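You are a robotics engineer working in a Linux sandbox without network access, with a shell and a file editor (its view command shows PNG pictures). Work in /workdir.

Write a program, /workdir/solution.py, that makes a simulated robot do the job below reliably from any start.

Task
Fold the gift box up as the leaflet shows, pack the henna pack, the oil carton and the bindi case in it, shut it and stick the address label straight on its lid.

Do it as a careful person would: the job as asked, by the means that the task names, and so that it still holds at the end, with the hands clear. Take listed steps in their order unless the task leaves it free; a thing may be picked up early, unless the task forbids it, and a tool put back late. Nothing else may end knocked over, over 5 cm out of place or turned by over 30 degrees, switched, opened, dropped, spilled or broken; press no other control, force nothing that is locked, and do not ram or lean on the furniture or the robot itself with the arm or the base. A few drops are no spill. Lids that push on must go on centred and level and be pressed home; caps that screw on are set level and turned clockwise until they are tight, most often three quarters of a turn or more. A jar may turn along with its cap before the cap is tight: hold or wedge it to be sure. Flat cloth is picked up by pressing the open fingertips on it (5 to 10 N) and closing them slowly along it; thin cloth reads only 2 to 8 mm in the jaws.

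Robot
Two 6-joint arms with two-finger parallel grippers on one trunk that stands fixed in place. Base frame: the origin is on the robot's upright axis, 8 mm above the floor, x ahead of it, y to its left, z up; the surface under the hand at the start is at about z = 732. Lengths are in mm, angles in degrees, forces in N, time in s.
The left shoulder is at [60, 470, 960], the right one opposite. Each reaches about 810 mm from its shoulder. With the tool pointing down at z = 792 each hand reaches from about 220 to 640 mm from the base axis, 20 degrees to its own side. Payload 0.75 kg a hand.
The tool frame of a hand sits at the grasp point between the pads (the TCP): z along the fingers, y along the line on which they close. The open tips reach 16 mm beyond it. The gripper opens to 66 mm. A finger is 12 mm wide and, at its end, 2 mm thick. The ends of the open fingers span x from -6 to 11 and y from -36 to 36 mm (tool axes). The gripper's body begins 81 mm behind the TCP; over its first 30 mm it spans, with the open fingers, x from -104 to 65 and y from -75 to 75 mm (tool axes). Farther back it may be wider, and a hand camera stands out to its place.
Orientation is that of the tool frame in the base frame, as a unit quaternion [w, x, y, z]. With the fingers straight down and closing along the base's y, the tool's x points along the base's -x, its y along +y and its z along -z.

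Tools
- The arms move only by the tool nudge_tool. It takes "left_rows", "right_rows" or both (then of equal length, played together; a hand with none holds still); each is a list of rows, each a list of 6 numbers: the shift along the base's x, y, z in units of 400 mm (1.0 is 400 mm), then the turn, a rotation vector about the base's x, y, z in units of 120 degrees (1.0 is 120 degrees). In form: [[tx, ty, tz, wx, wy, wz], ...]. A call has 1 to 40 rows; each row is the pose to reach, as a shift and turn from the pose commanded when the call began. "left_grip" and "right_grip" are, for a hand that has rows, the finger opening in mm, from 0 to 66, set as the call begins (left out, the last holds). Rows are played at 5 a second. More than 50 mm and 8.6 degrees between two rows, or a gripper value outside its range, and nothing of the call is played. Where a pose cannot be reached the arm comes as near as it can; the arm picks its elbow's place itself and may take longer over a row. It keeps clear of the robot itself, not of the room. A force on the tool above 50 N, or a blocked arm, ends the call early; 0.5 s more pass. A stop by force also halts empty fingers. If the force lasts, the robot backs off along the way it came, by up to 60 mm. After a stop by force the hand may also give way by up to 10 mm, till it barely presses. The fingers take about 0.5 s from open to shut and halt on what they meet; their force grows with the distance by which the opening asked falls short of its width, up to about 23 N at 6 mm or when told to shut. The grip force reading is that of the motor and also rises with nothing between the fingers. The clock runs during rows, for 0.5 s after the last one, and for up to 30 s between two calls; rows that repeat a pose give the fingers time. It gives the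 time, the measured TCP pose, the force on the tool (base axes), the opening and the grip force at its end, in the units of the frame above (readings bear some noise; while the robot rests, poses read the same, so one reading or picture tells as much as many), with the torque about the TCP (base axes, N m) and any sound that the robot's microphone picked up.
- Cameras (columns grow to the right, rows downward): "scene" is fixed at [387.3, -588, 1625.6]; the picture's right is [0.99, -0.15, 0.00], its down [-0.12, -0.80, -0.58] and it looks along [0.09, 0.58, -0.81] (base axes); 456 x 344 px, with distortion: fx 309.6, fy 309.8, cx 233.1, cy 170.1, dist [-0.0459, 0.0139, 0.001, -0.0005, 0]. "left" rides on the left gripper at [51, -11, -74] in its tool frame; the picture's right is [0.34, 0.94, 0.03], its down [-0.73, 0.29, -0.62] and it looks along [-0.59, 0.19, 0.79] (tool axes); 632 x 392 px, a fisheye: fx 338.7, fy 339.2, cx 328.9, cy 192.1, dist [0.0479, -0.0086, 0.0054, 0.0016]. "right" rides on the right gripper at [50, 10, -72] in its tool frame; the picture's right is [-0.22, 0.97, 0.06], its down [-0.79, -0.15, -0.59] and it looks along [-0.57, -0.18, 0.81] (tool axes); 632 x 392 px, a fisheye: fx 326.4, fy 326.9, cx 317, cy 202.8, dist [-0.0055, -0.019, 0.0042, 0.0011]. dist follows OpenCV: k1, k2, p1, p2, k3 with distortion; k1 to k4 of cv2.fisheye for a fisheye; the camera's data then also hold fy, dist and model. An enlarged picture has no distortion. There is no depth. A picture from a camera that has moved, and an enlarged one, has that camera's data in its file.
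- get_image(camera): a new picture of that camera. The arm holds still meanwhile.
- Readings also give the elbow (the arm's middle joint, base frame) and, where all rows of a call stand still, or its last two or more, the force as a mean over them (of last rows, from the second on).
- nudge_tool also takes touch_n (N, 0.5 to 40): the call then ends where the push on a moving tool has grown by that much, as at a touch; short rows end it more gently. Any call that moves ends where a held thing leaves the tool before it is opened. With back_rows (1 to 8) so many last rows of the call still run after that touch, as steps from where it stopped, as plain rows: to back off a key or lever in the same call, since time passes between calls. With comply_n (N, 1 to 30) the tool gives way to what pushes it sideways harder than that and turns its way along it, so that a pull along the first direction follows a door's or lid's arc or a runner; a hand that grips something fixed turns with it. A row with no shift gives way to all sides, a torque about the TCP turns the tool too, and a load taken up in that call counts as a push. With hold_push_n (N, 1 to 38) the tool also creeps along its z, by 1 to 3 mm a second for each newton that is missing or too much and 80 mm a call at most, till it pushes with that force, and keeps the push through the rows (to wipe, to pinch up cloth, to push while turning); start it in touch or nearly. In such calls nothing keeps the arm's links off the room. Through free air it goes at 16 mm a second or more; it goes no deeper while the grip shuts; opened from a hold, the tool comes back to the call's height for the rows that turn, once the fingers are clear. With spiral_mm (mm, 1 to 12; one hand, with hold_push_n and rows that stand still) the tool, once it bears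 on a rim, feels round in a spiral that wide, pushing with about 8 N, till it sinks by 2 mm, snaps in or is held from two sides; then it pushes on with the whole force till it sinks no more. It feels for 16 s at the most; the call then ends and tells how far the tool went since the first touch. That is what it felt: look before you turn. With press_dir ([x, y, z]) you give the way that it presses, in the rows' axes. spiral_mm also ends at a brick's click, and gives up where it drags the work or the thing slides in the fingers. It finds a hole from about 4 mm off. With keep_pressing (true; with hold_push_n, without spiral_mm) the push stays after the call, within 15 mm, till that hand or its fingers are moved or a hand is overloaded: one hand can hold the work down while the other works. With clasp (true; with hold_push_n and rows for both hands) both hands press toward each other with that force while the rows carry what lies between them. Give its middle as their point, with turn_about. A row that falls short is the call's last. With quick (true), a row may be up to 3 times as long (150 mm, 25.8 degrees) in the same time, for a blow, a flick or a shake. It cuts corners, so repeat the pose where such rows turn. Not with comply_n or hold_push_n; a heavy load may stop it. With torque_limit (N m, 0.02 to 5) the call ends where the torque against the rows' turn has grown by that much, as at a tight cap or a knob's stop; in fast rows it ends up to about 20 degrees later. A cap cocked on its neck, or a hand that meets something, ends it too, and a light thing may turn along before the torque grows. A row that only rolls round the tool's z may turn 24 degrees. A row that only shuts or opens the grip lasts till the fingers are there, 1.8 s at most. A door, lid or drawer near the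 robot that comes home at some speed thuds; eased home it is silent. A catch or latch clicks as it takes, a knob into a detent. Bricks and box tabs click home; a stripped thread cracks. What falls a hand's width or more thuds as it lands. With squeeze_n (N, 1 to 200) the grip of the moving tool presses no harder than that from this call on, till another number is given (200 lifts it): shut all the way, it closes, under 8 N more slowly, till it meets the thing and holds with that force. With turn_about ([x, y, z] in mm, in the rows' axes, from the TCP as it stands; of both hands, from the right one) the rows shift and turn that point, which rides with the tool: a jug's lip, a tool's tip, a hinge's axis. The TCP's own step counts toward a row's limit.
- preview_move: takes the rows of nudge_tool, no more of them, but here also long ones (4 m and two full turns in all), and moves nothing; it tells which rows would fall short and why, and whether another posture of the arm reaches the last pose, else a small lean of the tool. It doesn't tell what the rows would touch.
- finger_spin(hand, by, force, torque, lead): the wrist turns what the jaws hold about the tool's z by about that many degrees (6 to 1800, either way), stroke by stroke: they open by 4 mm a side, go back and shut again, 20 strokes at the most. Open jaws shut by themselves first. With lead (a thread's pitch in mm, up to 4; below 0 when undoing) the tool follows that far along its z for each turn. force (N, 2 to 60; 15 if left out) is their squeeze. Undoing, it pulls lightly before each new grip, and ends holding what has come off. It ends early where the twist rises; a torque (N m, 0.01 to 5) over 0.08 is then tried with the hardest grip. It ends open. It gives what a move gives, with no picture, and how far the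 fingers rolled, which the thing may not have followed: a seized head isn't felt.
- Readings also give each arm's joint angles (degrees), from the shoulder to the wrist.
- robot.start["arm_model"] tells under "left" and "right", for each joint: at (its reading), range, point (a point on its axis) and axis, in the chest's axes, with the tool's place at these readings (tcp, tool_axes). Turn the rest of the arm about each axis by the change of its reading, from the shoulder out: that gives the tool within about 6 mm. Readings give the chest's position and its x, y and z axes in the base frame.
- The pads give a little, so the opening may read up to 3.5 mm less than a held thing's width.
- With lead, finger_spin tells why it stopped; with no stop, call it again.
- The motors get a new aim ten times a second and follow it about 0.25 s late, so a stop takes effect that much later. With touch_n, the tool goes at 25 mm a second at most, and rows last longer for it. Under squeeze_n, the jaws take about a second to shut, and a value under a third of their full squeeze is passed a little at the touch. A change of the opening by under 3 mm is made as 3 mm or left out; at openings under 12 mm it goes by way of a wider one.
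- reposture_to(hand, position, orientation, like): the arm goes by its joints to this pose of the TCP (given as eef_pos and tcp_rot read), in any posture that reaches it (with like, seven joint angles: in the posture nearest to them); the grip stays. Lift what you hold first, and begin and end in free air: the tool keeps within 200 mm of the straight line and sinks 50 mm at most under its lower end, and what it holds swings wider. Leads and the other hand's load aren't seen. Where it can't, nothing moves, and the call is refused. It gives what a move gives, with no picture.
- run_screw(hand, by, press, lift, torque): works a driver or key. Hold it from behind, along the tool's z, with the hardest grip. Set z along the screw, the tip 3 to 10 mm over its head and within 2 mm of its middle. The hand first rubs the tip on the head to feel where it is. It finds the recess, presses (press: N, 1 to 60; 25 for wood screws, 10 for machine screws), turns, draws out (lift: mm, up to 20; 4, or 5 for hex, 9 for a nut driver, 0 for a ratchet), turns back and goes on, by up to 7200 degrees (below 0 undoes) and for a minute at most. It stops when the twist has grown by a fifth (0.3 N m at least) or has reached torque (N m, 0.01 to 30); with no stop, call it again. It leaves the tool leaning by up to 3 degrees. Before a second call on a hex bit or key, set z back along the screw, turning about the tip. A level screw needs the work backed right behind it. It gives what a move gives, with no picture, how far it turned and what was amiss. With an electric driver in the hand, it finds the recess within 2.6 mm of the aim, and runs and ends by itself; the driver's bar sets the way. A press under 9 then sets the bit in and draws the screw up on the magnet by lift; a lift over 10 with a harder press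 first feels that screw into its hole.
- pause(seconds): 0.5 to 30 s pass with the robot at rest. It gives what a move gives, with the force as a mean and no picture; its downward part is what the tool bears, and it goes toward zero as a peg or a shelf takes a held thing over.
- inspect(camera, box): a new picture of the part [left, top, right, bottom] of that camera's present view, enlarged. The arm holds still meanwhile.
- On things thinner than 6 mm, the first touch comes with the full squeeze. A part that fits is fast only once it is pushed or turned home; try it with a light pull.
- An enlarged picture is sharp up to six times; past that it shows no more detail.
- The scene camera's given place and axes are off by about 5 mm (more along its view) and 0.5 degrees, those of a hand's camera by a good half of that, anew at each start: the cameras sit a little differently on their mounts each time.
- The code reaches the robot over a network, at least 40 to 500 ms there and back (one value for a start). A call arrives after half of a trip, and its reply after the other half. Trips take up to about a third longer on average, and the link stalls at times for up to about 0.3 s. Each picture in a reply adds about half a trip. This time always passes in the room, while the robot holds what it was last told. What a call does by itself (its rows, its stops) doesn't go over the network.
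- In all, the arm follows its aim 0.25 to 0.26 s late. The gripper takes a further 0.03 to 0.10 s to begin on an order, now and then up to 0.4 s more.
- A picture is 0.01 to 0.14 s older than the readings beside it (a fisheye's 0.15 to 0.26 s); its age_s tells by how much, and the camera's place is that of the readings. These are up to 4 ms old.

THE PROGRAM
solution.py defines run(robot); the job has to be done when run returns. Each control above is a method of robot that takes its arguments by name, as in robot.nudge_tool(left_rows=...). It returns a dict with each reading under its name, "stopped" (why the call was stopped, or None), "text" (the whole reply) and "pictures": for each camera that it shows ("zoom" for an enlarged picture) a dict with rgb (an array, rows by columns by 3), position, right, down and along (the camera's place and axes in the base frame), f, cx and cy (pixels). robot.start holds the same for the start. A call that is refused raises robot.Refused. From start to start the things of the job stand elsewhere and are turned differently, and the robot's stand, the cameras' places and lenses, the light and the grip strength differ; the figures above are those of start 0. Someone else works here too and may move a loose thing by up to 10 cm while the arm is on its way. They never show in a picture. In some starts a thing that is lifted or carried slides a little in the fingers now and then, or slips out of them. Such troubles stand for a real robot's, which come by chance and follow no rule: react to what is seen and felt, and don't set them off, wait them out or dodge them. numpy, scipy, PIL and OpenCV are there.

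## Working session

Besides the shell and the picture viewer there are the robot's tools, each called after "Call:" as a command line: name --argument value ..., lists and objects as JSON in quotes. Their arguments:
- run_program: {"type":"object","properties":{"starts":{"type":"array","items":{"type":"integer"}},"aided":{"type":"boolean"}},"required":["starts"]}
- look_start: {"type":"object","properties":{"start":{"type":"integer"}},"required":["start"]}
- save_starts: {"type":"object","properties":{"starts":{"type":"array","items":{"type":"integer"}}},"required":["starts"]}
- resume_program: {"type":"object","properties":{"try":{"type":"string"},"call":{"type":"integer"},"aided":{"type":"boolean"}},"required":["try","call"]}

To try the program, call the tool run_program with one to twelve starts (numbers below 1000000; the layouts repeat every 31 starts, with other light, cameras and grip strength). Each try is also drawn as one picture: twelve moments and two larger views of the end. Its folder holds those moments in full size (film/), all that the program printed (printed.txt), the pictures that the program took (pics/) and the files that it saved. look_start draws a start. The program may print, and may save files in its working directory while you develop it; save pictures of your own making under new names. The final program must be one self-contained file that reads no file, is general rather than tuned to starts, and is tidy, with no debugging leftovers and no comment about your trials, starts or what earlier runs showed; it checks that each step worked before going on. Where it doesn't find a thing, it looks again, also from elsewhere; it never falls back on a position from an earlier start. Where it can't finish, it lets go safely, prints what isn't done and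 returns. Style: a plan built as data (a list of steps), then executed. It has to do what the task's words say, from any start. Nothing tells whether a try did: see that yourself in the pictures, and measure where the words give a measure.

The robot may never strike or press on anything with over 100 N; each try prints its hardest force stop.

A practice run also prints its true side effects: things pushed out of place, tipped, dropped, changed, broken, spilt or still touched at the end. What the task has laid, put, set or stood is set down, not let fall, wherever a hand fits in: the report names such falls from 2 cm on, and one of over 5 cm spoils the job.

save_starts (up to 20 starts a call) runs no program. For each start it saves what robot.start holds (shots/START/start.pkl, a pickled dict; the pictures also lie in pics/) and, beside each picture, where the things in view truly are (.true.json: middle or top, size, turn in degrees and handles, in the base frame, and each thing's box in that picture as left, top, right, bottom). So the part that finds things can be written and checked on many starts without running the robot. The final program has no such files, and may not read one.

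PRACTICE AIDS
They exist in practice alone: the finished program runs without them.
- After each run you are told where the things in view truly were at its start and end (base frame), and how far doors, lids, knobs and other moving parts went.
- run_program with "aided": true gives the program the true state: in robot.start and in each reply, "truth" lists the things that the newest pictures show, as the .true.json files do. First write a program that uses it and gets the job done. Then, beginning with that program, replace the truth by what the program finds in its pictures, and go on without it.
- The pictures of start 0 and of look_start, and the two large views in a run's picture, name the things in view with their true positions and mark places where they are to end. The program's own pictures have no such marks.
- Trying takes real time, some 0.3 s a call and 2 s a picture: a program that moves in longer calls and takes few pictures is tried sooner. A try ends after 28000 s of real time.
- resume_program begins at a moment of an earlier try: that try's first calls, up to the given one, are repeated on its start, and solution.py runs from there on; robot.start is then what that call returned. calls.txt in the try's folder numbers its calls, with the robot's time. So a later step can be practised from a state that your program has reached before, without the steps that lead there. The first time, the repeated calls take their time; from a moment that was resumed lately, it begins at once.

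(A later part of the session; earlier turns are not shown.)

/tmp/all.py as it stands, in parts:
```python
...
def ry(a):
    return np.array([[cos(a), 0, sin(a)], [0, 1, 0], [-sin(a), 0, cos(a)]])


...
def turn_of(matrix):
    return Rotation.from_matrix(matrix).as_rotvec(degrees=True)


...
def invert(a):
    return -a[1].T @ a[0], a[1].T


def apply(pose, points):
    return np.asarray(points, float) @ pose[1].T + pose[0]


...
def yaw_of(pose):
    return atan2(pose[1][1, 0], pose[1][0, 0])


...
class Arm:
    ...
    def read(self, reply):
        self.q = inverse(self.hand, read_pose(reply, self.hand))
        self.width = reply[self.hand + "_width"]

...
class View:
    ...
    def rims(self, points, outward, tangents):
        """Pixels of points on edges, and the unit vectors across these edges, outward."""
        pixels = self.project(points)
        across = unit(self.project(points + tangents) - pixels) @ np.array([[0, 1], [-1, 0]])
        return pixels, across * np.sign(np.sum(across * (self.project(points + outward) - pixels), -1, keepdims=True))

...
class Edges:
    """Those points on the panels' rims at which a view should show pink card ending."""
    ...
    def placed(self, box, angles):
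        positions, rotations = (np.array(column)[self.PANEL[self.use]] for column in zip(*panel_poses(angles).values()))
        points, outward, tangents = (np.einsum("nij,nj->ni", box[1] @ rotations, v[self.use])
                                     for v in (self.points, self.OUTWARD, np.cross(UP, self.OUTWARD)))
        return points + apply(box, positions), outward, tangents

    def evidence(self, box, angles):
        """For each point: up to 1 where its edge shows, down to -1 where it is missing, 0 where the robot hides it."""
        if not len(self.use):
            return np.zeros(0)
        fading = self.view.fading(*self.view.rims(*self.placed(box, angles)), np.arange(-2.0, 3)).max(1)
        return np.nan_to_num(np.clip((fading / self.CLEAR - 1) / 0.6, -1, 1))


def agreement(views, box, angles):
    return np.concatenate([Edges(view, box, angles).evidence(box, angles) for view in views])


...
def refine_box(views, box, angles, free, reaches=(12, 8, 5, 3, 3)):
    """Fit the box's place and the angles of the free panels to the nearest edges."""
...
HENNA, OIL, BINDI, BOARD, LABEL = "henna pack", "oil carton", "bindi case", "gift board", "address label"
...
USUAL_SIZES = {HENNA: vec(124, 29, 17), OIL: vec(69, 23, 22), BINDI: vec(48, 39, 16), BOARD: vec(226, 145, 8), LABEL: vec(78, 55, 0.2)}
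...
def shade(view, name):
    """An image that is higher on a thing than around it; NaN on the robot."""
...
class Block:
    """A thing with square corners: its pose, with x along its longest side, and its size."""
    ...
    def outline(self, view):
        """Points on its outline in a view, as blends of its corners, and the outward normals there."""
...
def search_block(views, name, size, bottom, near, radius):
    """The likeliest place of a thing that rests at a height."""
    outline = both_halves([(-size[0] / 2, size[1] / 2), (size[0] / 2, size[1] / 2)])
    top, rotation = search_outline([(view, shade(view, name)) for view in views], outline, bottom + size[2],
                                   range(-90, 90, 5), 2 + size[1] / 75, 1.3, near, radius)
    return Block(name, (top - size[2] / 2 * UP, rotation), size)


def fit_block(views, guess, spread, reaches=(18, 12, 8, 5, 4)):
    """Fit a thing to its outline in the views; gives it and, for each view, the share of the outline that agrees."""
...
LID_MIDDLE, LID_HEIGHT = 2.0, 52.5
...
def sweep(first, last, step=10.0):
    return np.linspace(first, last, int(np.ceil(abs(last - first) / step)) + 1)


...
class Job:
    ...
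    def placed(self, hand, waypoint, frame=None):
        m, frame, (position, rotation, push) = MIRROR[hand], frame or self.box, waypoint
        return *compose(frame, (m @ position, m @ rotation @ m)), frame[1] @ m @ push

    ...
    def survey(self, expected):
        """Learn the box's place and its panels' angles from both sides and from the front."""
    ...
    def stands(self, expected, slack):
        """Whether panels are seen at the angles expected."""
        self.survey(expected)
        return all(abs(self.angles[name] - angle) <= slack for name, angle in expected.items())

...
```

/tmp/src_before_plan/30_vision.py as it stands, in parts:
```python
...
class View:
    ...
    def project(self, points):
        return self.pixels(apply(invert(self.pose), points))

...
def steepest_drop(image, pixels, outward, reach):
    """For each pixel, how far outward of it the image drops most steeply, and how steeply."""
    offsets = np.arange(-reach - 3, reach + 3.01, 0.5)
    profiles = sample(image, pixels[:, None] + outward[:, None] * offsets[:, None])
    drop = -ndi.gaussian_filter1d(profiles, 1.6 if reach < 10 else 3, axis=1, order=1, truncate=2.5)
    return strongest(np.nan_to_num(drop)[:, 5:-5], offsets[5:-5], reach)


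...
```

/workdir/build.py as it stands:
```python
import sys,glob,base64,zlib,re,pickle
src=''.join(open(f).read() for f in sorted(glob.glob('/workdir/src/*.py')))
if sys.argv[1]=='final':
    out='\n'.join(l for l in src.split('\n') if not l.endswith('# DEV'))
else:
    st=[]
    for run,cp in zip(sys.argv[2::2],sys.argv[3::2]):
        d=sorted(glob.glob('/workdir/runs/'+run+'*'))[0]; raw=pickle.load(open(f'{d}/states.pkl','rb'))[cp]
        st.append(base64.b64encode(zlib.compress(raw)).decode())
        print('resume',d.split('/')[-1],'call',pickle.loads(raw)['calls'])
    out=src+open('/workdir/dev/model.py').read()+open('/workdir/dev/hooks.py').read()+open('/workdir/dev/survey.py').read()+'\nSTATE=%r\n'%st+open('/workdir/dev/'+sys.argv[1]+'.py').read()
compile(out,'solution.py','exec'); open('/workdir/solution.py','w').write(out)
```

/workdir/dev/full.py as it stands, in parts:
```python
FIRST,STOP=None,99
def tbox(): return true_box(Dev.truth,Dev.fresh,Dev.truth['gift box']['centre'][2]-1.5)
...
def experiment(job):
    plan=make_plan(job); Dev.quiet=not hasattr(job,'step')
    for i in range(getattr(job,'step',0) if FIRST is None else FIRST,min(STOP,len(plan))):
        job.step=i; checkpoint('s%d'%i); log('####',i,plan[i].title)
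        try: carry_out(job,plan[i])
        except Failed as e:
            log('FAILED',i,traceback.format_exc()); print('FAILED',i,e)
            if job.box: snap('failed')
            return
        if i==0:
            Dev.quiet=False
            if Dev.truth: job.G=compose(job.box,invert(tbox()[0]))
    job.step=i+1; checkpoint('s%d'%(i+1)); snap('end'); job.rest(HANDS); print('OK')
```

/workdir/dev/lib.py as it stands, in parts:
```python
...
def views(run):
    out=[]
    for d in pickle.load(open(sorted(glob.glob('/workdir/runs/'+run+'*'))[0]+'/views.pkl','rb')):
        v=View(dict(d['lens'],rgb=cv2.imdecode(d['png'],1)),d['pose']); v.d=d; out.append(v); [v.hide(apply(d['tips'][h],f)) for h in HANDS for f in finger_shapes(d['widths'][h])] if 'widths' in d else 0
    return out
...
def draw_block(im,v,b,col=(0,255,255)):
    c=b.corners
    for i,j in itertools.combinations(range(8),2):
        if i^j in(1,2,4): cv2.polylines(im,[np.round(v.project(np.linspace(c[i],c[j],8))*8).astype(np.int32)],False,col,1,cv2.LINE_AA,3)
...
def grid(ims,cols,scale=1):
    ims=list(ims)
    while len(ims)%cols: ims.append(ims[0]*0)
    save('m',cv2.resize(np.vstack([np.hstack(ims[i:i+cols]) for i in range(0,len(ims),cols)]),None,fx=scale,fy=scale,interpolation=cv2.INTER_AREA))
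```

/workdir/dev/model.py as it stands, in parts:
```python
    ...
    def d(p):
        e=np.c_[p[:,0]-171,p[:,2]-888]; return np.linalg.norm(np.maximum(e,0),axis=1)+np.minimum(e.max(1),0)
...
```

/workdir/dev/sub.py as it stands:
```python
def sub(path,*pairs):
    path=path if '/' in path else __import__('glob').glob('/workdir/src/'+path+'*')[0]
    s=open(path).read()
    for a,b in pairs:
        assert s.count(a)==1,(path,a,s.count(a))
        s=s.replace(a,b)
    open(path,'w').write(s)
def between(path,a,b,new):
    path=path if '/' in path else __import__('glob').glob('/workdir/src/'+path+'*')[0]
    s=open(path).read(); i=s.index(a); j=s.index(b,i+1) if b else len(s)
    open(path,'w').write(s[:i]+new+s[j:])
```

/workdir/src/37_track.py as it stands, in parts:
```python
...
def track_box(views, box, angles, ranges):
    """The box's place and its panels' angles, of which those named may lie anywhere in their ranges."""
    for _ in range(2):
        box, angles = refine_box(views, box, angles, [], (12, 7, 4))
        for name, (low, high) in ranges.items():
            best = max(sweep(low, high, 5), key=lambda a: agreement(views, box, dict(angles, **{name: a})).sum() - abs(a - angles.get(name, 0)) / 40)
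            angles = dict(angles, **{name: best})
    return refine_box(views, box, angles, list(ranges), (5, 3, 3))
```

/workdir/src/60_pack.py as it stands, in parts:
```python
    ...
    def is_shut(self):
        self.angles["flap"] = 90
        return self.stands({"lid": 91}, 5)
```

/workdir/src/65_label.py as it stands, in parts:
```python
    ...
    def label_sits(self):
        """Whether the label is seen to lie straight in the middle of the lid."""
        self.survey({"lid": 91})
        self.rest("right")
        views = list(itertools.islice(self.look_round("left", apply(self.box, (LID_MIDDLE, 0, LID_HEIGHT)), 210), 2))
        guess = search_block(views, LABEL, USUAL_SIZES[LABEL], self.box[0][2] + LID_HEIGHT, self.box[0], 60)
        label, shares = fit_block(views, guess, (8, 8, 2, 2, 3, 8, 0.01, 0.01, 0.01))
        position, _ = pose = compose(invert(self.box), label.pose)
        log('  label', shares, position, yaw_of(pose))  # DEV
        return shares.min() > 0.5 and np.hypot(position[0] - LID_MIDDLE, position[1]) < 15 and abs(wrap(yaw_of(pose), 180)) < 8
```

```bash
cd /workdir && cat dev/hooks.py; cat src/38_things.py
```

```text
# ======== DEV HOOKS
import pickle, base64, zlib, traceback, time
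np.set_printoptions(suppress=True, precision=2, linewidth=220)
class Dev:
    states={}; calls=0; rec=[]; truth={}; views=[]; rig=None; job=None; npic=0; t0=time.process_time(); quiet=False; fresh=set()
def log(*a):
    with open('log.txt','a') as f: print(*a,file=f)
class Spy:
    def __init__(s,robot): s.r=robot; s.start=robot.start; s.Refused=robot.Refused; s.note(robot.start)
    def note(s,o):
        Dev.fresh={t['name'] for t in o.get('truth') or []}
        for t in o.get('truth') or []: Dev.truth[t['name']]=t
    def __getattr__(s,n):
        def f(**kw):
            o=getattr(s.r,n)(**kw); Dev.calls+=1; s.note(o)
            return o
        return f
SHORT={'front wall':'F','back wall':'B','lid':'lid','tuck flap':'flap'}
for _h in HANDS:
    for _k,_v in {'front ear':'fe','back ear':'be','outer wall':'o','wall top':'t','inner wall':'i','lid wing':'w'}.items(): SHORT[_h+' '+_k]=_h[0].upper()+_v
def tstate():
    T=Dev.truth
    if 'gift box' not in T: return ''
    b=T['gift box']
    return 'box%s y%.0f t%s '%([int(v) for v in b['centre']],b['yaw']+90,b.get('tilt'))+' '.join('%s=%.0f%s'%(v,T['gift box '+k]['now'],'' if 'gift box '+k in Dev.fresh else '?') for k,v in SHORT.items() if 'gift box '+k in T and abs(T['gift box '+k]['now'])>=1)
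def tchange():
    s=tstate().replace(', ',',').replace('?','').split(); old=getattr(Dev,'last',[]); Dev.last=s
    return ' '.join(x for x in s if x not in old)
_play=Rig.play
def play(self,call):
    try: return _play(self,call)
    finally:
        o=self.reply; s='#%d'%Dev.calls
        Dev.rec.append(dict(call=Dev.calls,o={k:v for k,v in o.items() if k!='pictures'},arms={h:dict(q=a.q,aim=a.aim,cmd=a.command,heading=a.heading,sag=a.sag,friction=a.friction,tip=a.tip,goal=a.goal) for h,a in self.arms.items()},hands=[h for h in HANDS if h+'_rows' in call],box=getattr(Dev.job,'box',None)))
        Dev.states[str(Dev.calls)]=freeze()
        box=getattr(Dev.job,'box',None)
        for h in HANDS:
            if h+'_rows' in call:
                a=self.arms[h]; fr=invert(box) if box is not None else (np.zeros(3),np.eye(3))
                g=apply(fr,a.goal[0]); s+=' %s %s e%s F%s w%.0f'%(h[0].upper(),g.round(0),(apply(fr,a.tip[0])-g).round(1),(fr[1]@o[h+'_contact_force']).round(0),a.width)
        _L,_R=self.arms['left'],self.arms['right']; _g=hand_gap(_L.tip,_L.width,_R.tip,_R.width)
        if _g[0]<8: s+=' GAP %.0f %s'%_g
        notes=[l for l in o['text'].split('\n') if not l.startswith(('clock','left_','right_','chest','left joints','right joints'))]
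        import re
        if not Dev.quiet or notes: log(re.sub(r' +',' ',s).replace('. ',' ').replace('.]',']').replace('[ ','['),'|',tchange(),[n[:70] for n in notes] or '')
Rig.play=play
_look=Rig.look
def look(self,c,*a,**k):
    v=_look(self,c,*a,**k)
    Dev.views.append(dict(cam=c,call=Dev.calls,lens=v.lens,png=cv2.imencode('.png',v.rgb)[1],pose=v.pose,truth=dict(Dev.truth),fresh=set(Dev.fresh),tips={h:self.arms[h].tip for h in HANDS},widths={h:self.arms[h].width for h in HANDS},box=getattr(Dev.job,'box',None),angles=dict(getattr(Dev.job,'angles',{}))))
    return v
Rig.look=look
def snap(name,centre=(40,0,30),w=170,cams=('scene',)):
    rig=Dev.rig
    for cam in cams:
        if cam=='scene':
            v=View(Dev.scene,camera_pose(Dev.scene)); c=apply(Dev.job.box,centre); u=v.project(c); r=w*v.lens['f']/np.linalg.norm(c-v.pose[0])
            bx=np.clip(np.r_[u-[r,.75*r],u+[r,.75*r]],0,[455,343,455,343])
            rgb=rig.robot.inspect(camera='scene',box=[int(x) for x in bx])['pictures']['zoom']['rgb']
        else: rgb=rig.look(cam).rgb[::-1,::-1]
        Dev.npic+=1; cv2.imwrite('s%02d_%s_%s.png'%(Dev.npic,name,cam[0]),np.asarray(rgb,np.uint8)[...,::-1])
    log('  snap',Dev.npic,name,tstate())
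def freeze():
    rig=Dev.rig
    return pickle.dumps(dict(rig={k:({a:b for a,b in v.items() if a not in('pictures','truth')} if k=='reply' else v) for k,v in rig.__dict__.items() if k not in('arms','robot')},arms={h:a.__dict__ for h,a in rig.arms.items()},job={k:({n:(b.name,b.pose,b.size) for n,b in v.items()} if k=='things' else v) for k,v in Dev.job.__dict__.items() if k not in('rig','arms','views')},calls=Dev.calls,truth=Dev.truth,scene=Dev.scene))
def checkpoint(name):
    Dev.states[name]=freeze()
    log('== checkpoint',name,'call',Dev.calls,'t %.0f cpu %.0f'%(Dev.rig.reply['clock'],time.process_time()-Dev.t0),tstate())
def run(robot):
    spy=Spy(robot)
    if STATE:
        st=min((pickle.loads(zlib.decompress(base64.b64decode(x))) for x in STATE),key=lambda st:sum(np.linalg.norm(vec(*st['rig']['reply'][h+'_eef_pos'])-robot.start[h+'_eef_pos']) for h in HANDS))
        rig=Rig.__new__(Rig); rig.__dict__.update(st['rig']); rig.robot=spy; rig.arms={}
        for h in HANDS: rig.arms[h]=Arm.__new__(Arm); rig.arms[h].__dict__.update(st['arms'][h])
        job=Job(rig); job.__dict__.update(st['job']); job.things={n:Block(*b) for n,b in job.things.items()}; Dev.calls=st['calls']; Dev.truth=dict(st['truth'],**Dev.truth); Dev.scene=st['scene']
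    else:
        rig=Rig(spy); job=Job(rig); Dev.scene=dict(robot.start['pictures']['scene'],rgb=np.zeros((1,1,3)))
    Dev.rig,Dev.job=rig,job
    try: experiment(job)
    except Exception: log(traceback.format_exc()); print(traceback.format_exc()[-50:])
    pickle.dump(Dev.views,open('views.pkl','wb'))
    pickle.dump(Dev.states,open('states.pkl','wb'))
    pickle.dump(Dev.rec,open('rec.pkl','wb'))
    log('END',tstate())
def draw(*a,**k): pass

def relocate(job):
    job.box,job.angles=true_box(Dev.truth,Dev.fresh,job.box[0][2]); log('  relocate',job.box[0],'%.1f'%yaw_of(job.box))


# ---------------------------------------------------------------- the gifts, their board and the label

HENNA, OIL, BINDI, BOARD, LABEL = "henna pack", "oil carton", "bindi case", "gift board", "address label"
FEEDER_HEIGHT, BOARD_RIM = 75.0, 7.0
USUAL_SIZES = {HENNA: vec(124, 29, 17), OIL: vec(69, 23, 22), BINDI: vec(48, 39, 16), BOARD: vec(226, 145, 8), LABEL: vec(78, 55, 0.2)}
CORNERS = np.array(list(itertools.product((-0.5, 0.5), repeat=3)))


@functools.lru_cache(maxsize=40)
def shade(view, name):
    """An image that is higher on a thing than around it; NaN on the robot."""
    levels = np.log(view.smooth() + 12)
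    if name != LABEL:
        levels = cv2.morphologyEx(levels, cv2.MORPH_OPEN, np.ones((5, 5)))
    red, blue = levels[..., 0] - levels[..., 1], levels[..., 2] - levels[..., 1]
    image = {HENNA: np.clip(2 * np.minimum(0.02 - red, -0.1 - blue), 0, 0.3),
             BINDI: np.clip(red - 0.35, 0, 0.3),
             OIL: np.clip(np.minimum(-0.45 - blue, 0.9 - 3 * np.abs(red - 0.22)), 0, 0.3),
             BOARD: 0.5 * levels[..., 2] - levels[..., 0], LABEL: 0.25 * levels[..., 2]}[name]
    image = cv2.morphologyEx(image, cv2.MORPH_CLOSE, np.ones((5, 5)))
    return np.where(view.fingers | (view.dark() & (name == BOARD)), np.nan, image)


class Block:
    """A thing with square corners: its pose, with x along its longest side, and its size."""

    def __init__(self, name, pose, size):
        self.name, self.pose, self.size = name, pose, size

    @property
    def corners(self):
        return apply(self.pose, CORNERS * self.size)

    def changed(self, x):
        """Shifted, turned and grown in its own axes; it grows upward from where it rests."""
        return Block(self.name, compose(self.pose, (x[:3] + x[8] / 2 * UP, matrix_of(x[3:6]))), self.size + x[6:])

    def outline(self, view):
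        """Points on its outline in a view, as blends of its corners, and the outward normals there."""
        pixels = view.project(self.corners)
        hull = cv2.convexHull(pixels.astype(np.float32), returnPoints=False)[:, 0]
        blends, normals = [], []
        for i, j in zip(hull, np.roll(hull, -1)):
            side = pixels[j] - pixels[i]
            for share in np.linspace(0, 1, int(np.clip(np.linalg.norm(side) / 5, 2, 24)) + 1)[1:-1]:
                blends.append(np.eye(8)[i] * (1 - share) + np.eye(8)[j] * share)
                normals.append(unit(vec(side[1], -side[0])))
        return np.reshape(blends, (-1, 8)), np.reshape(normals, (-1, 2))


def search_block(views, name, size, bottom, near, radius):
    """The likeliest place of a thing that rests at a height."""
    outline = both_halves([(-size[0] / 2, size[1] / 2), (size[0] / 2, size[1] / 2)])
    top, rotation = search_outline([(view, shade(view, name)) for view in views], outline, bottom + size[2],
                                   range(-90, 90, 5), 2 + size[1] / 75, 1.3, near, radius)
    return Block(name, (top - size[2] / 2 * UP, rotation), size)


def fit_block(views, guess, spread, reaches=(18, 12, 8, 5, 4)):
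    """Fit a thing to its outline in the views; gives it and, for each view, the share of the outline that agrees."""
    x, spread = np.zeros(9), vec(*spread)
    for reach in reaches:
        matches, block = [], guess.changed(x * spread)
        for view in views:
            blends, normals = block.outline(view)
            pixels = view.project(blends @ block.corners)
            shift, strength = steepest_drop(shade(view, guess.name), pixels, normals, reach)
            found = strength > 0.008
            matches.append((view, blends[found], (pixels + normals * shift[:, None])[found], normals[found], len(found)))

        def misses(x):
            corners = guess.changed(x * spread).corners
            return [np.sum((view.project(blends @ corners) - target) * normals, 1) for view, blends, target, normals, _ in matches]

        x = least_squares(lambda x: np.concatenate(misses(x) + [x] * 4), x, loss="cauchy", f_scale=max(1, reach / 4), max_nfev=8).x
    return guess.changed(x * spread), vec(*(np.sum(np.abs(miss) < 2.5) / match[-1] for miss, match in zip(misses(x), matches)))


def match_block(views, name, table, near):
    """A thing near a place, if two views bear it out. A gift may also lie off its board, or on its side."""
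    size, board = USUAL_SIZES[name], USUAL_SIZES[BOARD][2]
    ways = {BOARD: [(size, 0)], LABEL: [(size, FEEDER_HEIGHT)]}.get(name, itertools.product((size, size[[0, 2, 1]]), (board, 0)))
    spread = (8, 8, 2, 0.01, 0.01, 8, 0.5, 0.5, 0.01) if name == LABEL else (6, 6, 0.01, 0.01, 0.01, 8, *(size * (0.05, 0.04, 0.02)))
    found = []
    for rank, (size, bottom) in enumerate(ways):
        block, shares = fit_block(views, search_block(views, name, size, table + bottom, near, 110), spread)
        found.append((np.sort(shares)[-2:].mean() - 0.08 * rank, block))
    share, block = max(found, key=lambda entry: entry[0])
    log('  match', name, np.array([f[0] for f in found]), block.pose[0], block.size)  # DEV
    return block if share > 0.55 else None
```

```bash
cd /workdir && cat > /tmp/a.py <<'E'
exec(open('/workdir/dev/lib.py').read())
V=views('077'); st=pickle.loads(pickle.load(open(glob.glob('runs/077*')[0]+'/states.pkl','rb'))['628'])
box,A=st['job']['box'],st['job']['angles']
print({k:round(float(v)) for k,v in A.items()})
for a in range(70,100,2):
    print(a,[ '%.0f/%d'%(e.sum(),np.count_nonzero(e)) for e in [Edges(v,box,dict(A,lid=a)).evidence(box,dict(A,lid=a)) for v in V]])
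def eo(v,box,A,k=1):
    im=v.rgb.copy(); e=Edges(v,box,A); p,a=v.rims(*e.placed(box,A)); ev=e.evidence(box,A)
    for (x,y),q in zip(p,ev): cv2.circle(im,(int(round(x)),int(round(y))),1,(0,255,0) if q>0 else (0,0,255) if q<0 else (128,128,128),-1)
    return im
grid([eo(v,box,dict(A,lid=91.5)) for v in V]+[eo(V[2],box,A)],2)
E
python3 /tmp/a.py
```

```text
{'floor': 0, 'front': 90, 'back': 91, 'lid': 4, 'flap': 90, 'left front ear': 90, 'left back ear': 90, 'left wing': 94, 'left outer': 92, 'left top': 90, 'left inner': 90, 'right front ear': 90, 'right back ear': 90, 'right wing': 86, 'right outer': 90, 'right top': 90, 'right inner': 90}
70 ['26/89', '36/103', '58/66']
72 ['26/88', '37/98', '57/83']
74 ['27/88', '35/96', '64/90']
76 ['26/89', '36/97', '61/92']
78 ['33/93', '37/96', '61/92']
80 ['40/94', '44/93', '63/92']
82 ['64/107', '75/114', '64/95']
84 ['82/109', '106/133', '64/93']
86 ['85/110', '112/136', '65/93']
88 ['90/116', '116/139', '64/93']
90 ['95/121', '130/153', '63/93']
92 ['94/120', '128/153', '64/93']
94 ['86/112', '112/134', '64/91']
96 ['84/110', '109/132', '64/91']
98 ['82/111', '109/132', '64/91']
```

View /workdir/pics/m.png

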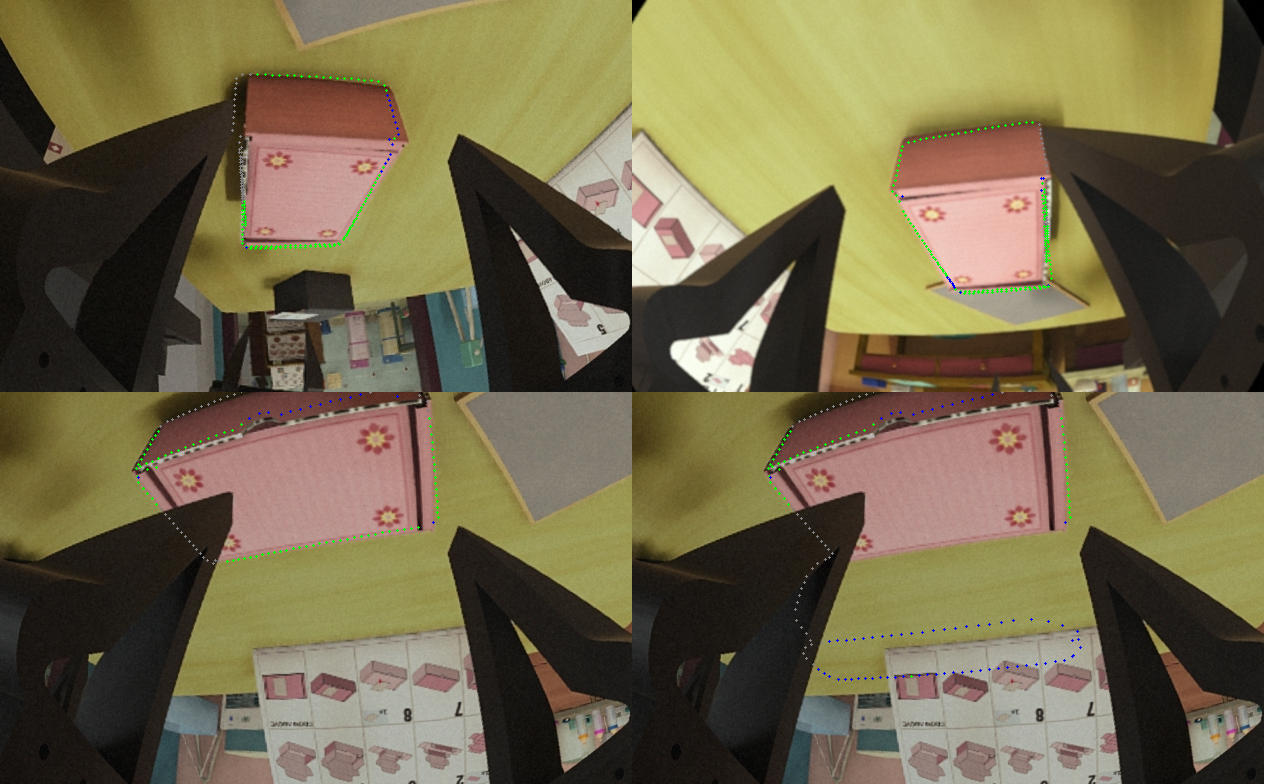

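```bash
cd /workdir && cat > /tmp/a.py <<'E'
exec(open('/workdir/dev/lib.py').read())
V=views('077'); st=pickle.loads(pickle.load(open(glob.glob('runs/077*')[0]+'/states.pkl','rb'))['628'])
box,A=st['job']['box'],st['job']['angles']
ranges={'front':(80,100),'back':(81,101),'lid':(0,110)}; angles=dict(A,lid=91)
for _ in range(2):
    box, angles = refine_box(V, box, angles, [], (12, 7, 4)); print(box[0],yaw_of(box))
    for name, (low, high) in ranges.items():
        sc={a: agreement(V, box, dict(angles, **{name: a})).sum() - abs(a - angles.get(name, 0)) / 40 for a in sweep(low, high, 5)}
        best=max(sc,key=sc.get); print(name,best,[round(v) for v in sc.values()][-9:])
        angles = dict(angles, **{name: best})
b,a=refine_box(V, box, angles, list(ranges), (5, 3, 3)); print(b[0],{k:a[k] for k in ranges})
E
python3 /tmp/a.py
```

```text
[396.59  -1.42 732.62] -6.109084945826352
front 90.0 [235, 260, 337, 278, 311]
back 91.0 [66, 260, 337, 329, 196]
lid 90.0 [152, 185, 237, 290, 335, 314, 312, 313, 314]
[396.36  -1.37 732.62] -6.176168480937557
front 90.0 [227, 259, 336, 275, 307]
back 91.0 [55, 261, 336, 322, 194]
lid 90.0 [152, 186, 236, 289, 336, 314, 311, 312, 312]
[396.96  -1.51 732.62] {'front': np.float64(89.6397735357195), 'back': np.float64(92.66394310679189), 'lid': np.float64(85.05588898269623)}
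```

```bash
cd /workdir && python3 - <<'E'
exec(open('/workdir/dev/sub.py').read())
sub('37',("""    return refine_box(views, box, angles, list(ranges), (5, 3, 3))
""","""    refined = refine_box(views, box, angles, list(ranges), (5, 3, 3))
    return refined if agreement(views, *refined).sum() > agreement(views, box, angles).sum() - 20 else (box, angles)
"""))
sub('60',("""        return self.stands({"lid": 91}, 5)""","""        self.survey({"lid": 91})
        return self.angles["lid"] > 85.5"""))
E
cat > dev/e64.py <<'E'
exec(open('/workdir/dev/full.py').read()) if 0 else None
E
sed -e 's/^FIRST,STOP=None,99/FIRST,STOP=25,99/' -e 's/^    plan=make_plan(job); /    log(job.is_shut()); plan=make_plan(job); /' dev/full.py > dev/e64.py; python3 build.py e64 077 619
```

```text
resume 077_start4 call 619
```

Call:
resume_program --try "077_start4" --call 619 --aided true

```text
start 4: the program ran to its end; ended at 1398 s after 63 calls; force stops 0; side effects: none; picture: runs/078_start4/film.png
truly, at the start (base frame, mm): gift box middle [319.0, -152.0, 733.0], turned -83.0 degrees; henna pack middle [439.0, 193.0, 747.0], turned -153.0 degrees; gift box inside top [323.0, -152.0, 734.0], turned -83.0 degrees; oil carton middle [421.0, 252.0, 751.0], turned 56.0 degrees; bindi case middle [354.0, 344.0, 746.0], turned -85.0 degrees; address label middle [396.0, -400.0, 806.0], turned -120.0 degrees; gift box back wall middle [396.0, -143.0, 733.0], turned to -0.0 degrees (shut 90.0, open 0.0); gift box right back ear middle [407.0, -250.0, 733.0], turned to 0.0 degrees (shut 90.0, open 0.0); gift board middle [404.0, 267.0, 735.0], turned -155.0 degrees; gift box lid middle [472.0, -134.0, 733.0], turned to -0.0 degrees (shut 90.0, open 0.0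); gift box right outer wall middle [332.0, -267.0, 733.0], turned to -0.0 degrees (shut 90.0, open 0.0); gift box right lid wing middle [484.0, -230.0, 733.0], turned to 0.0 degrees (shut 90.0, open 0.0); gift box left back ear middle [382.0, -37.0, 733.0], turned to 0.0 degrees (shut 90.0, open 0.0); gift box right wall top middle [335.0, -296.0, 733.0], turned to -0.0 degrees (shut 90.0, open 0.0); gift box front wall middle [241.0, -161.0, 733.0], turned to 0.0 degrees (shut 90.0, open 0.0); gift box left lid wing middle [462.0, -39.0, 733.0], turned to 0.0 degrees (shut 90.0, open 0.0)
truly, at the end (base frame, mm): gift box middle [391.0, 3.0, 733.0], turned -95.0 degrees; address label middle [395.0, -1.0, 785.0], turned -96.0 degrees; label feeder middle [434.0, -422.0, 769.0], turned -120.0 degrees; gift board middle [404.0, 267.0, 735.0], turned -155.0 degrees; gift box right wall top middle [383.0, -82.0, 785.0], turned to 94.8 degrees (shut 90.0, open 0.0); gift box left wall top middle [399.0, 88.0, 786.0], turned to 82.4 degrees (shut 90.0, open 0.0); gift box right outer wall middle [383.0, -85.0, 759.0], turned to 89.5 degrees (shut 90.0, open 0.0); gift box left outer wall middle [400.0, 91.0, 759.0], turned to 89.5 degrees (shut 90.0, open 0.0); gift box right lid wing middle [385.0, -74.0, 764.0], turned to 88.8 degrees (shut 90.0, open 0.0); gift box right inner wall middle [384.0, -78.0, 759.0], turned to 84.4 degrees (shut 90.0, open 0.0); gift box left inner wall middle [399.0, 84.0, 761.0], turned to 96.7 degrees (shut 90.0, open 0.0); gift box left lid wing middle [399.0, 80.0, 764.0], turned to 89.0 degrees (shut 90.0, open 0.0)
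truly, parts that move: gift box back wall turns from 90 (shut) to 0 (open) degrees: -0 at the start, -0 to 91.4 on the way, 91.1 at the end; gift box right back ear turns from 90 (shut) to 0 (open) degrees: 0 at the start, 0 to 0 on the way, 0 at the end; gift box lid turns from 90 (shut) to 0 (open) degrees: -0 at the start, -0 to 91.5 on the way, 91.5 at the end; gift box right outer wall turns from 90 (shut) to 0 (open) degrees: -0 at the start, -0 to 89.5 on the way, 89.5 at the end; gift box right lid wing turns from 90 (shut) to 0 (open) degrees: 0 at the start, 0 to 88.8 on the way, 88.8 at the end; gift box left back ear turns from 90 (shut) to 0 (open) degrees: 0 at the start, 0 to 0 on the way, 0 at the end; gift box right wall top turns from 90 (shut) to 0 (open) degrees: -0 at the start, -0 to 95 on the way, 94.8 at the end; gift box front wall turns from 90 (shut) to 0 (open) degrees: 0 at the start, 0 to 89.5 on the way, 89.3 at the end
OK
```

```bash
cd /workdir && ./V 078 25 27 170 | cut -c1-170 | grep -v "^#[0-9]* .*| *$" ; head -12 runs/078*/log.txt | grep -v "^#" | cut -c1-150; ls runs/078*/*.png
```

```text
#### 25 peel the label off its feeder
#629 L [-109 372 267] e[-0.7 -0.4 -0.7] F[-0 -1 -2] w66 | box[392,4,733] y-6 t0 F=89 B=91 lid=92 flap=88 Lfe=89 Lbe=89 Lo=90 Lt=82 Li=97 Lw=89 Rfe=89 Rbe=89 Ro=90 Rt=95 R
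  match address label [0.99] [ 398.81 -404.49  807.26] [78.29 55.6   0.2 ]
  found address label err [0.  0.9 0.1] -0.1 [0.3 0.6 0.2]
  in hand [0.61 0.68] [-1.03  4.92  1.65] [0.26 3.19 1.05]
== checkpoint s26 call 650 t 1329 cpu 2 box[392, 4, 733] y-6 t0 F=89 B=91 lid=92 flap=88 Lfe=89? Lbe=89? Lo=90? Lt=82 Li=97 Lw=89 Rfe=89? Rbe=89? Ro=90? Rt=95 Ri=84 Rw=89
#### 26 stick the label on the lid
#651 R [-17 -3 61] e[0.1 -0.2 1.2] F[-0 0 2] w0 | box[392,3,733] 
#654 R [-13 -3 64] e[-1.1 -0.2 -1.3] F[-1 -3 -2] w10 | box[391,3,733] y-5 
  seen [396.  -2.] -5.8 err [-1.2 -0. ] 0.1 lid 90/92 Lw 94/89 Lt 90/82 Li 90/97 Rt 90/95 Ri 90/84
  label [0.55 0.6 ] [10.14 -3.69 54.9 ] -0.49570367688561917
== checkpoint s27 call 679 t 1393 cpu 4 box[391, 3, 733] y-5 t0 F=89 B=91 lid=92 flap=88 Lfe=89? Lbe=89? Lo=90? Lt=82 Li=97? Lw=89 Rfe=89? Rbe=89? Ro=90 Rt=95 Ri=84 Rw=89
  snap 1 end box[391, 3, 733] y-5 t0 F=89 B=91 lid=92 flap=88 Lfe=89? Lbe=89? Lo=90? Lt=82 Li=97? Lw=89 Rfe=89? Rbe=89? Ro=90 Rt=95 Ri=84 Rw=89
END box[391, 3, 733] y-5 t0 F=89? B=91? lid=92? flap=88? Lfe=89? Lbe=89? Lo=90 Lt=82 Li=97 Lw=89 Rfe=89? Rbe=89? Ro=90 Rt=95 Ri=84 Rw=89
  survey 3 325 of 343
  seen [397.  -1.] -6.4 err [-0.7  0.1] -0.1 lid 87/92 Lw 94/89 Lt 90/82 Li 90/97 Rt 90/95 Ri 90/84
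True
== checkpoint s25 call 628 t 1283 cpu 2 box[392, 4, 733] y-6 t0 F=89? B=91? lid=92 flap=88 Lfe=89? Lbe=89? Lo=90 Lt=82 Li=97 Lw=89 Rfe=89? Rbe=89? Ro=
  match address label [0.99] [ 398.81 -404.49  807.26] [78.29 55.6   0.2 ]
  found address label err [0.  0.9 0.1] -0.1 [0.3 0.6 0.2]
runs/078_start4/film.png
runs/078_start4/s01_end_s.png
```

View /workdir/runs/078_start4/film.png

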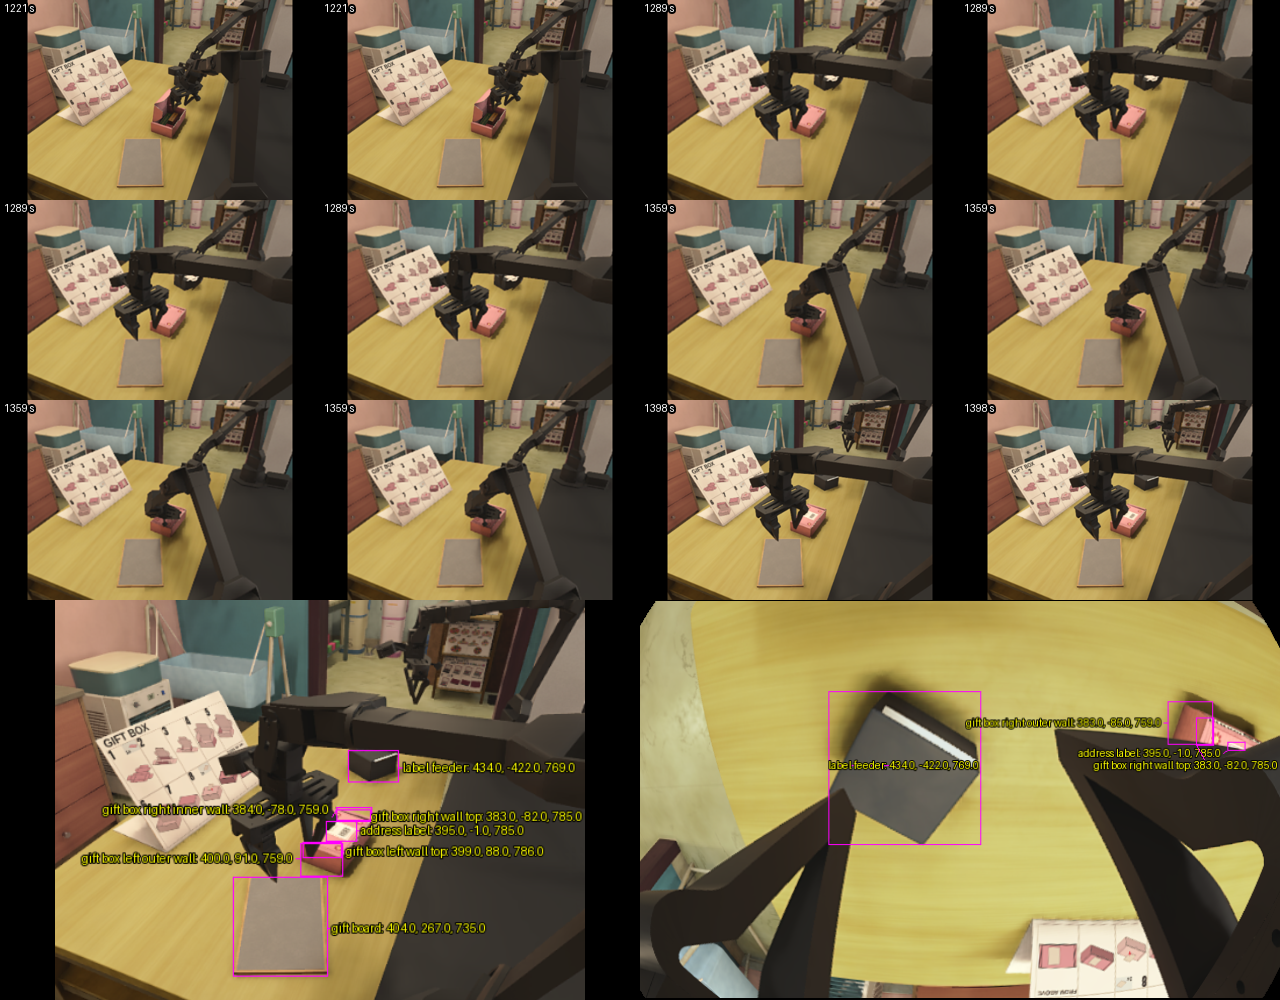

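```bash
cd /workdir && cat > /tmp/a.py <<'E'
exec(open('/workdir/dev/lib.py').read())
V=views('078')[-2:]; st=pickle.loads(pickle.load(open(glob.glob('runs/078*')[0]+'/states.pkl','rb'))['s27'])
box,A=st['job']['box'],st['job']['angles']
guess = search_block(V, LABEL, USUAL_SIZES[LABEL], box[0][2] + LID_HEIGHT, box[0], 60)
label, shares = fit_block(V, guess, (8, 8, 2, 2, 3, 8, 0.01, 0.01, 0.01))
print(apply(invert(box),guess.pose[0]),apply(invert(box),label.pose[0]),shares)
ims=[]
for v in V:
    im=v.rgb.copy(); draw_block(im,v,label); ims.append(im[90:290,200:440])
    s=np.nan_to_num(shade(v,LABEL)); s=np.clip((s-1.0)*600,0,255).astype(np.uint8); ims.append(np.dstack([s]*3)[90:290,200:440])
grid(ims,4,1.2)
E
python3 /tmp/a.py
```

```text
[ 5.99 -4.89 52.6 ] [10.14 -3.69 54.9 ] [0.55 0.6 ]
```

View /workdir/pics/m.png

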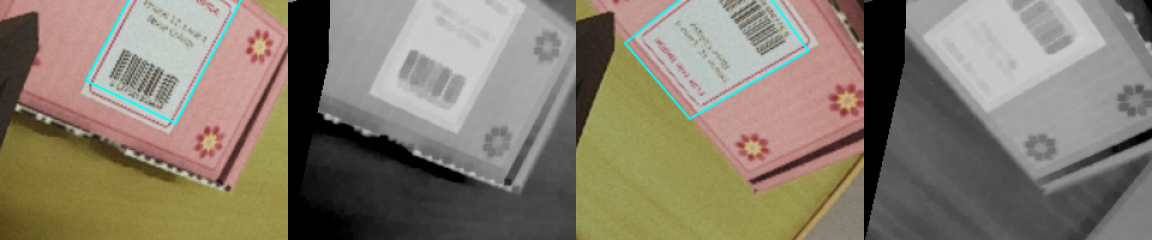

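```bash
cd /workdir && cat > /tmp/a.py <<'E'
exec(open('/workdir/dev/lib.py').read())
VV=views('078'); V=VV[-2:]; st=pickle.loads(pickle.load(open(glob.glob('runs/078*')[0]+'/states.pkl','rb'))['s27'])
box,A=st['job']['box'],st['job']['angles']
guess = search_block(V, LABEL, USUAL_SIZES[LABEL], box[0][2] + LID_HEIGHT, box[0], 60)
label, shares = fit_block(V, guess, (4, 4, 1, 1, 2, 5, 0.01, 0.01, 0.01),(6,4,4))
print(apply(invert(box),guess.pose[0]),apply(invert(box),label.pose[0]),shares)
V=[v for v in VV if 643<v.d['call']<651]; box=V[0].d['box']; tip=V[0].d['tips']['right']
guess = Block(LABEL, (apply(tip, (2, 0, 22.6)), box[1] @ ry(48)), USUAL_SIZES[LABEL])
label, shares = fit_block(V, guess, (5, 5, 2, 2, 5, 8, 0.01, 0.01, 0.01), (30, 20, 12, 8, 5, 4))
print(shares, apply(invert(guess.pose), label.pose[0]), turn_of(guess.pose[1].T @ label.pose[1]))
t=V[-1].d['truth'][LABEL]; print(t, apply(invert(guess.pose),apply(st['job']['G'],t['centre'])))
ims=[]
for v in V:
    im=v.rgb.copy(); draw_block(im,v,guess,(255,255,0)); draw_block(im,v,label); ims.append(im[:300,140:500])
grid(ims,2,1.5)
E
python3 /tmp/a.py
```

```text
[ 5.99 -4.89 52.6 ] [ 3.64 -3.62 54.39] [0.79 0.91]
[0.59 0.68] [-1.35  4.9   1.96] [0.21 3.11 1.08]
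{'name': 'address label', 'centre': [404.0, 2.0, 825.0], 'size': [55.0, 78.0, 0.0], 'yaw': -95.0, 'tilt': 51, 'foot_top_z': [794.0, 855.0]} [0.52 1.33 0.19]
```

View /workdir/pics/m.png

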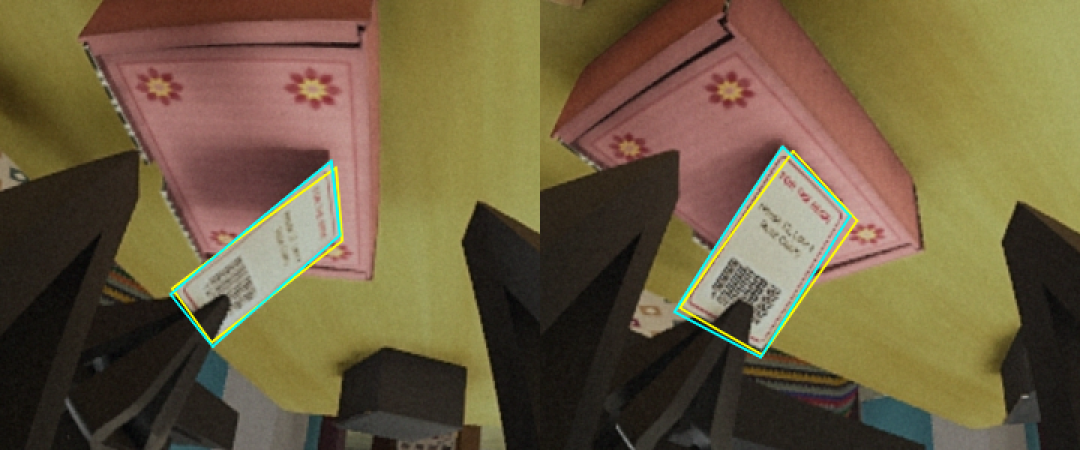

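```bash
cd /workdir && cat > /tmp/a.py <<'E'
exec(open('/workdir/dev/lib.py').read())
VV=views('078')
V=[v for v in VV if 643<v.d['call']<651]; box=V[0].d['box']; tip=V[0].d['tips']['right']
guess = Block(LABEL, (apply(tip, (2, 0, 22.6)), box[1] @ ry(48)), USUAL_SIZES[LABEL])
for sp in ((5, 5, 2, 2, 5, 8),(3,3,2,4,5,5),(3,2,1,3,4,4)):
  for re_ in ((30, 20, 12, 8, 5, 4),(12,8,5,4),(7,5,4)):
    label, shares = fit_block(V, guess, sp+(0.01, 0.01, 0.01), re_)
    print(sp,re_,shares, apply(invert(guess.pose), label.pose[0]), turn_of(guess.pose[1].T @ label.pose[1]))
ims=[]
for v in V:
    k=3; im=cv2.resize(v.rgb,None,fx=k,fy=k,interpolation=cv2.INTER_CUBIC); b,n=guess.outline(v); p=v.project(b@guess.corners); s,st=steepest_drop(shade(v,LABEL),p,n,7)
    for q,w in zip(p+n*s[:,None],st): cv2.circle(im,tuple(int(x) for x in (q+.5)*k),2,(0,255,0) if w>.008 else (0,0,255),-1)
    ims.append(im[80*k:250*k,215*k:385*k])
grid(ims,2,1)
E
python3 /tmp/a.py; grep -n "def steepest_drop" -A12 src/30_vision.py; grep -n "def strongest" -A12 src/30_vision.py
```

```text
(5, 5, 2, 2, 5, 8) (30, 20, 12, 8, 5, 4) [0.59 0.68] [-1.35  4.9   1.96] [0.21 3.11 1.08]
(5, 5, 2, 2, 5, 8) (12, 8, 5, 4) [0.59 0.68] [-1.35  4.9   1.96] [0.21 3.1  1.08]
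(5, 5, 2, 2, 5, 8) (7, 5, 4) [0.59 0.68] [-1.35  4.9   1.95] [0.22 3.09 1.09]
(3, 3, 2, 4, 5, 5) (30, 20, 12, 8, 5, 4) [0.61 0.68] [-1.27  4.87  1.9 ] [0.28 3.27 0.97]
(3, 3, 2, 4, 5, 5) (12, 8, 5, 4) [0.61 0.68] [-1.27  4.87  1.9 ] [0.28 3.27 0.97]
(3, 3, 2, 4, 5, 5) (7, 5, 4) [0.59 0.68] [-1.3   4.88  1.93] [0.22 3.19 1.01]
(3, 2, 1, 3, 4, 4) (30, 20, 12, 8, 5, 4) [0.59 0.68] [-1.27  4.75  1.8 ] [0.18 3.12 1.03]
(3, 2, 1, 3, 4, 4) (12, 8, 5, 4) [0.59 0.68] [-1.27  4.76  1.81] [0.18 3.13 1.02]
(3, 2, 1, 3, 4, 4) (7, 5, 4) [0.61 0.68] [-1.24  4.74  1.78] [0.23 3.22 0.99]
118:def steepest_drop(image, pixels, outward, reach):
119-    """For each pixel, how far outward of it the image drops most steeply, and how steeply."""
120-    offsets = np.arange(-reach - 3, reach + 3.01, 0.5)
121-    profiles = sample(image, pixels[:, None] + outward[:, None] * offsets[:, None])
122-    drop = -ndi.gaussian_filter1d(profiles, 1.6 if reach < 10 else 3, axis=1, order=1, truncate=2.5)
123-    return strongest(np.nan_to_num(drop)[:, 5:-5], offsets[5:-5], reach)
124-
125-
126-def search_outline(shades, outline, height, yaws, cell, blur, near=(400, 0), radius=650):
127-    """Rough pose of a level outline inside which images are higher than around it; `shades` holds (view, image)."""
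128-    points, normals = edge_points(outline, cell)
129-    half = int(np.linalg.norm(points, axis=1).max() / cell) + 2
130-    offsets = cell * np.arange(-(radius // cell) - half, radius // cell + half + 1)
110:def strongest(response, offsets, reach):
111-    """For each row, the offset of the highest response, nearer ones preferred, and its height."""
112-    best = np.clip((response * np.exp(-0.5 * (offsets / reach) ** 2)).argmax(1), 1, len(offsets) - 2)
113-    before, peak, after = (response[np.arange(len(best)), best + d] for d in (-1, 0, 1))
114-    fine = np.clip(0.5 * (before - after) / (before - 2 * peak + after - 1e-9), -1, 1)
115-    return offsets[best] + fine * (offsets[1] - offsets[0]), peak
116-
117-
118-def steepest_drop(image, pixels, outward, reach):
119-    """For each pixel, how far outward of it the image drops most steeply, and how steeply."""
120-    offsets = np.arange(-reach - 3, reach + 3.01, 0.5)
121-    profiles = sample(image, pixels[:, None] + outward[:, None] * offsets[:, None])
122-    drop = -ndi.gaussian_filter1d(profiles, 1.6 if reach < 10 else 3, axis=1, order=1, truncate=2.5)
```

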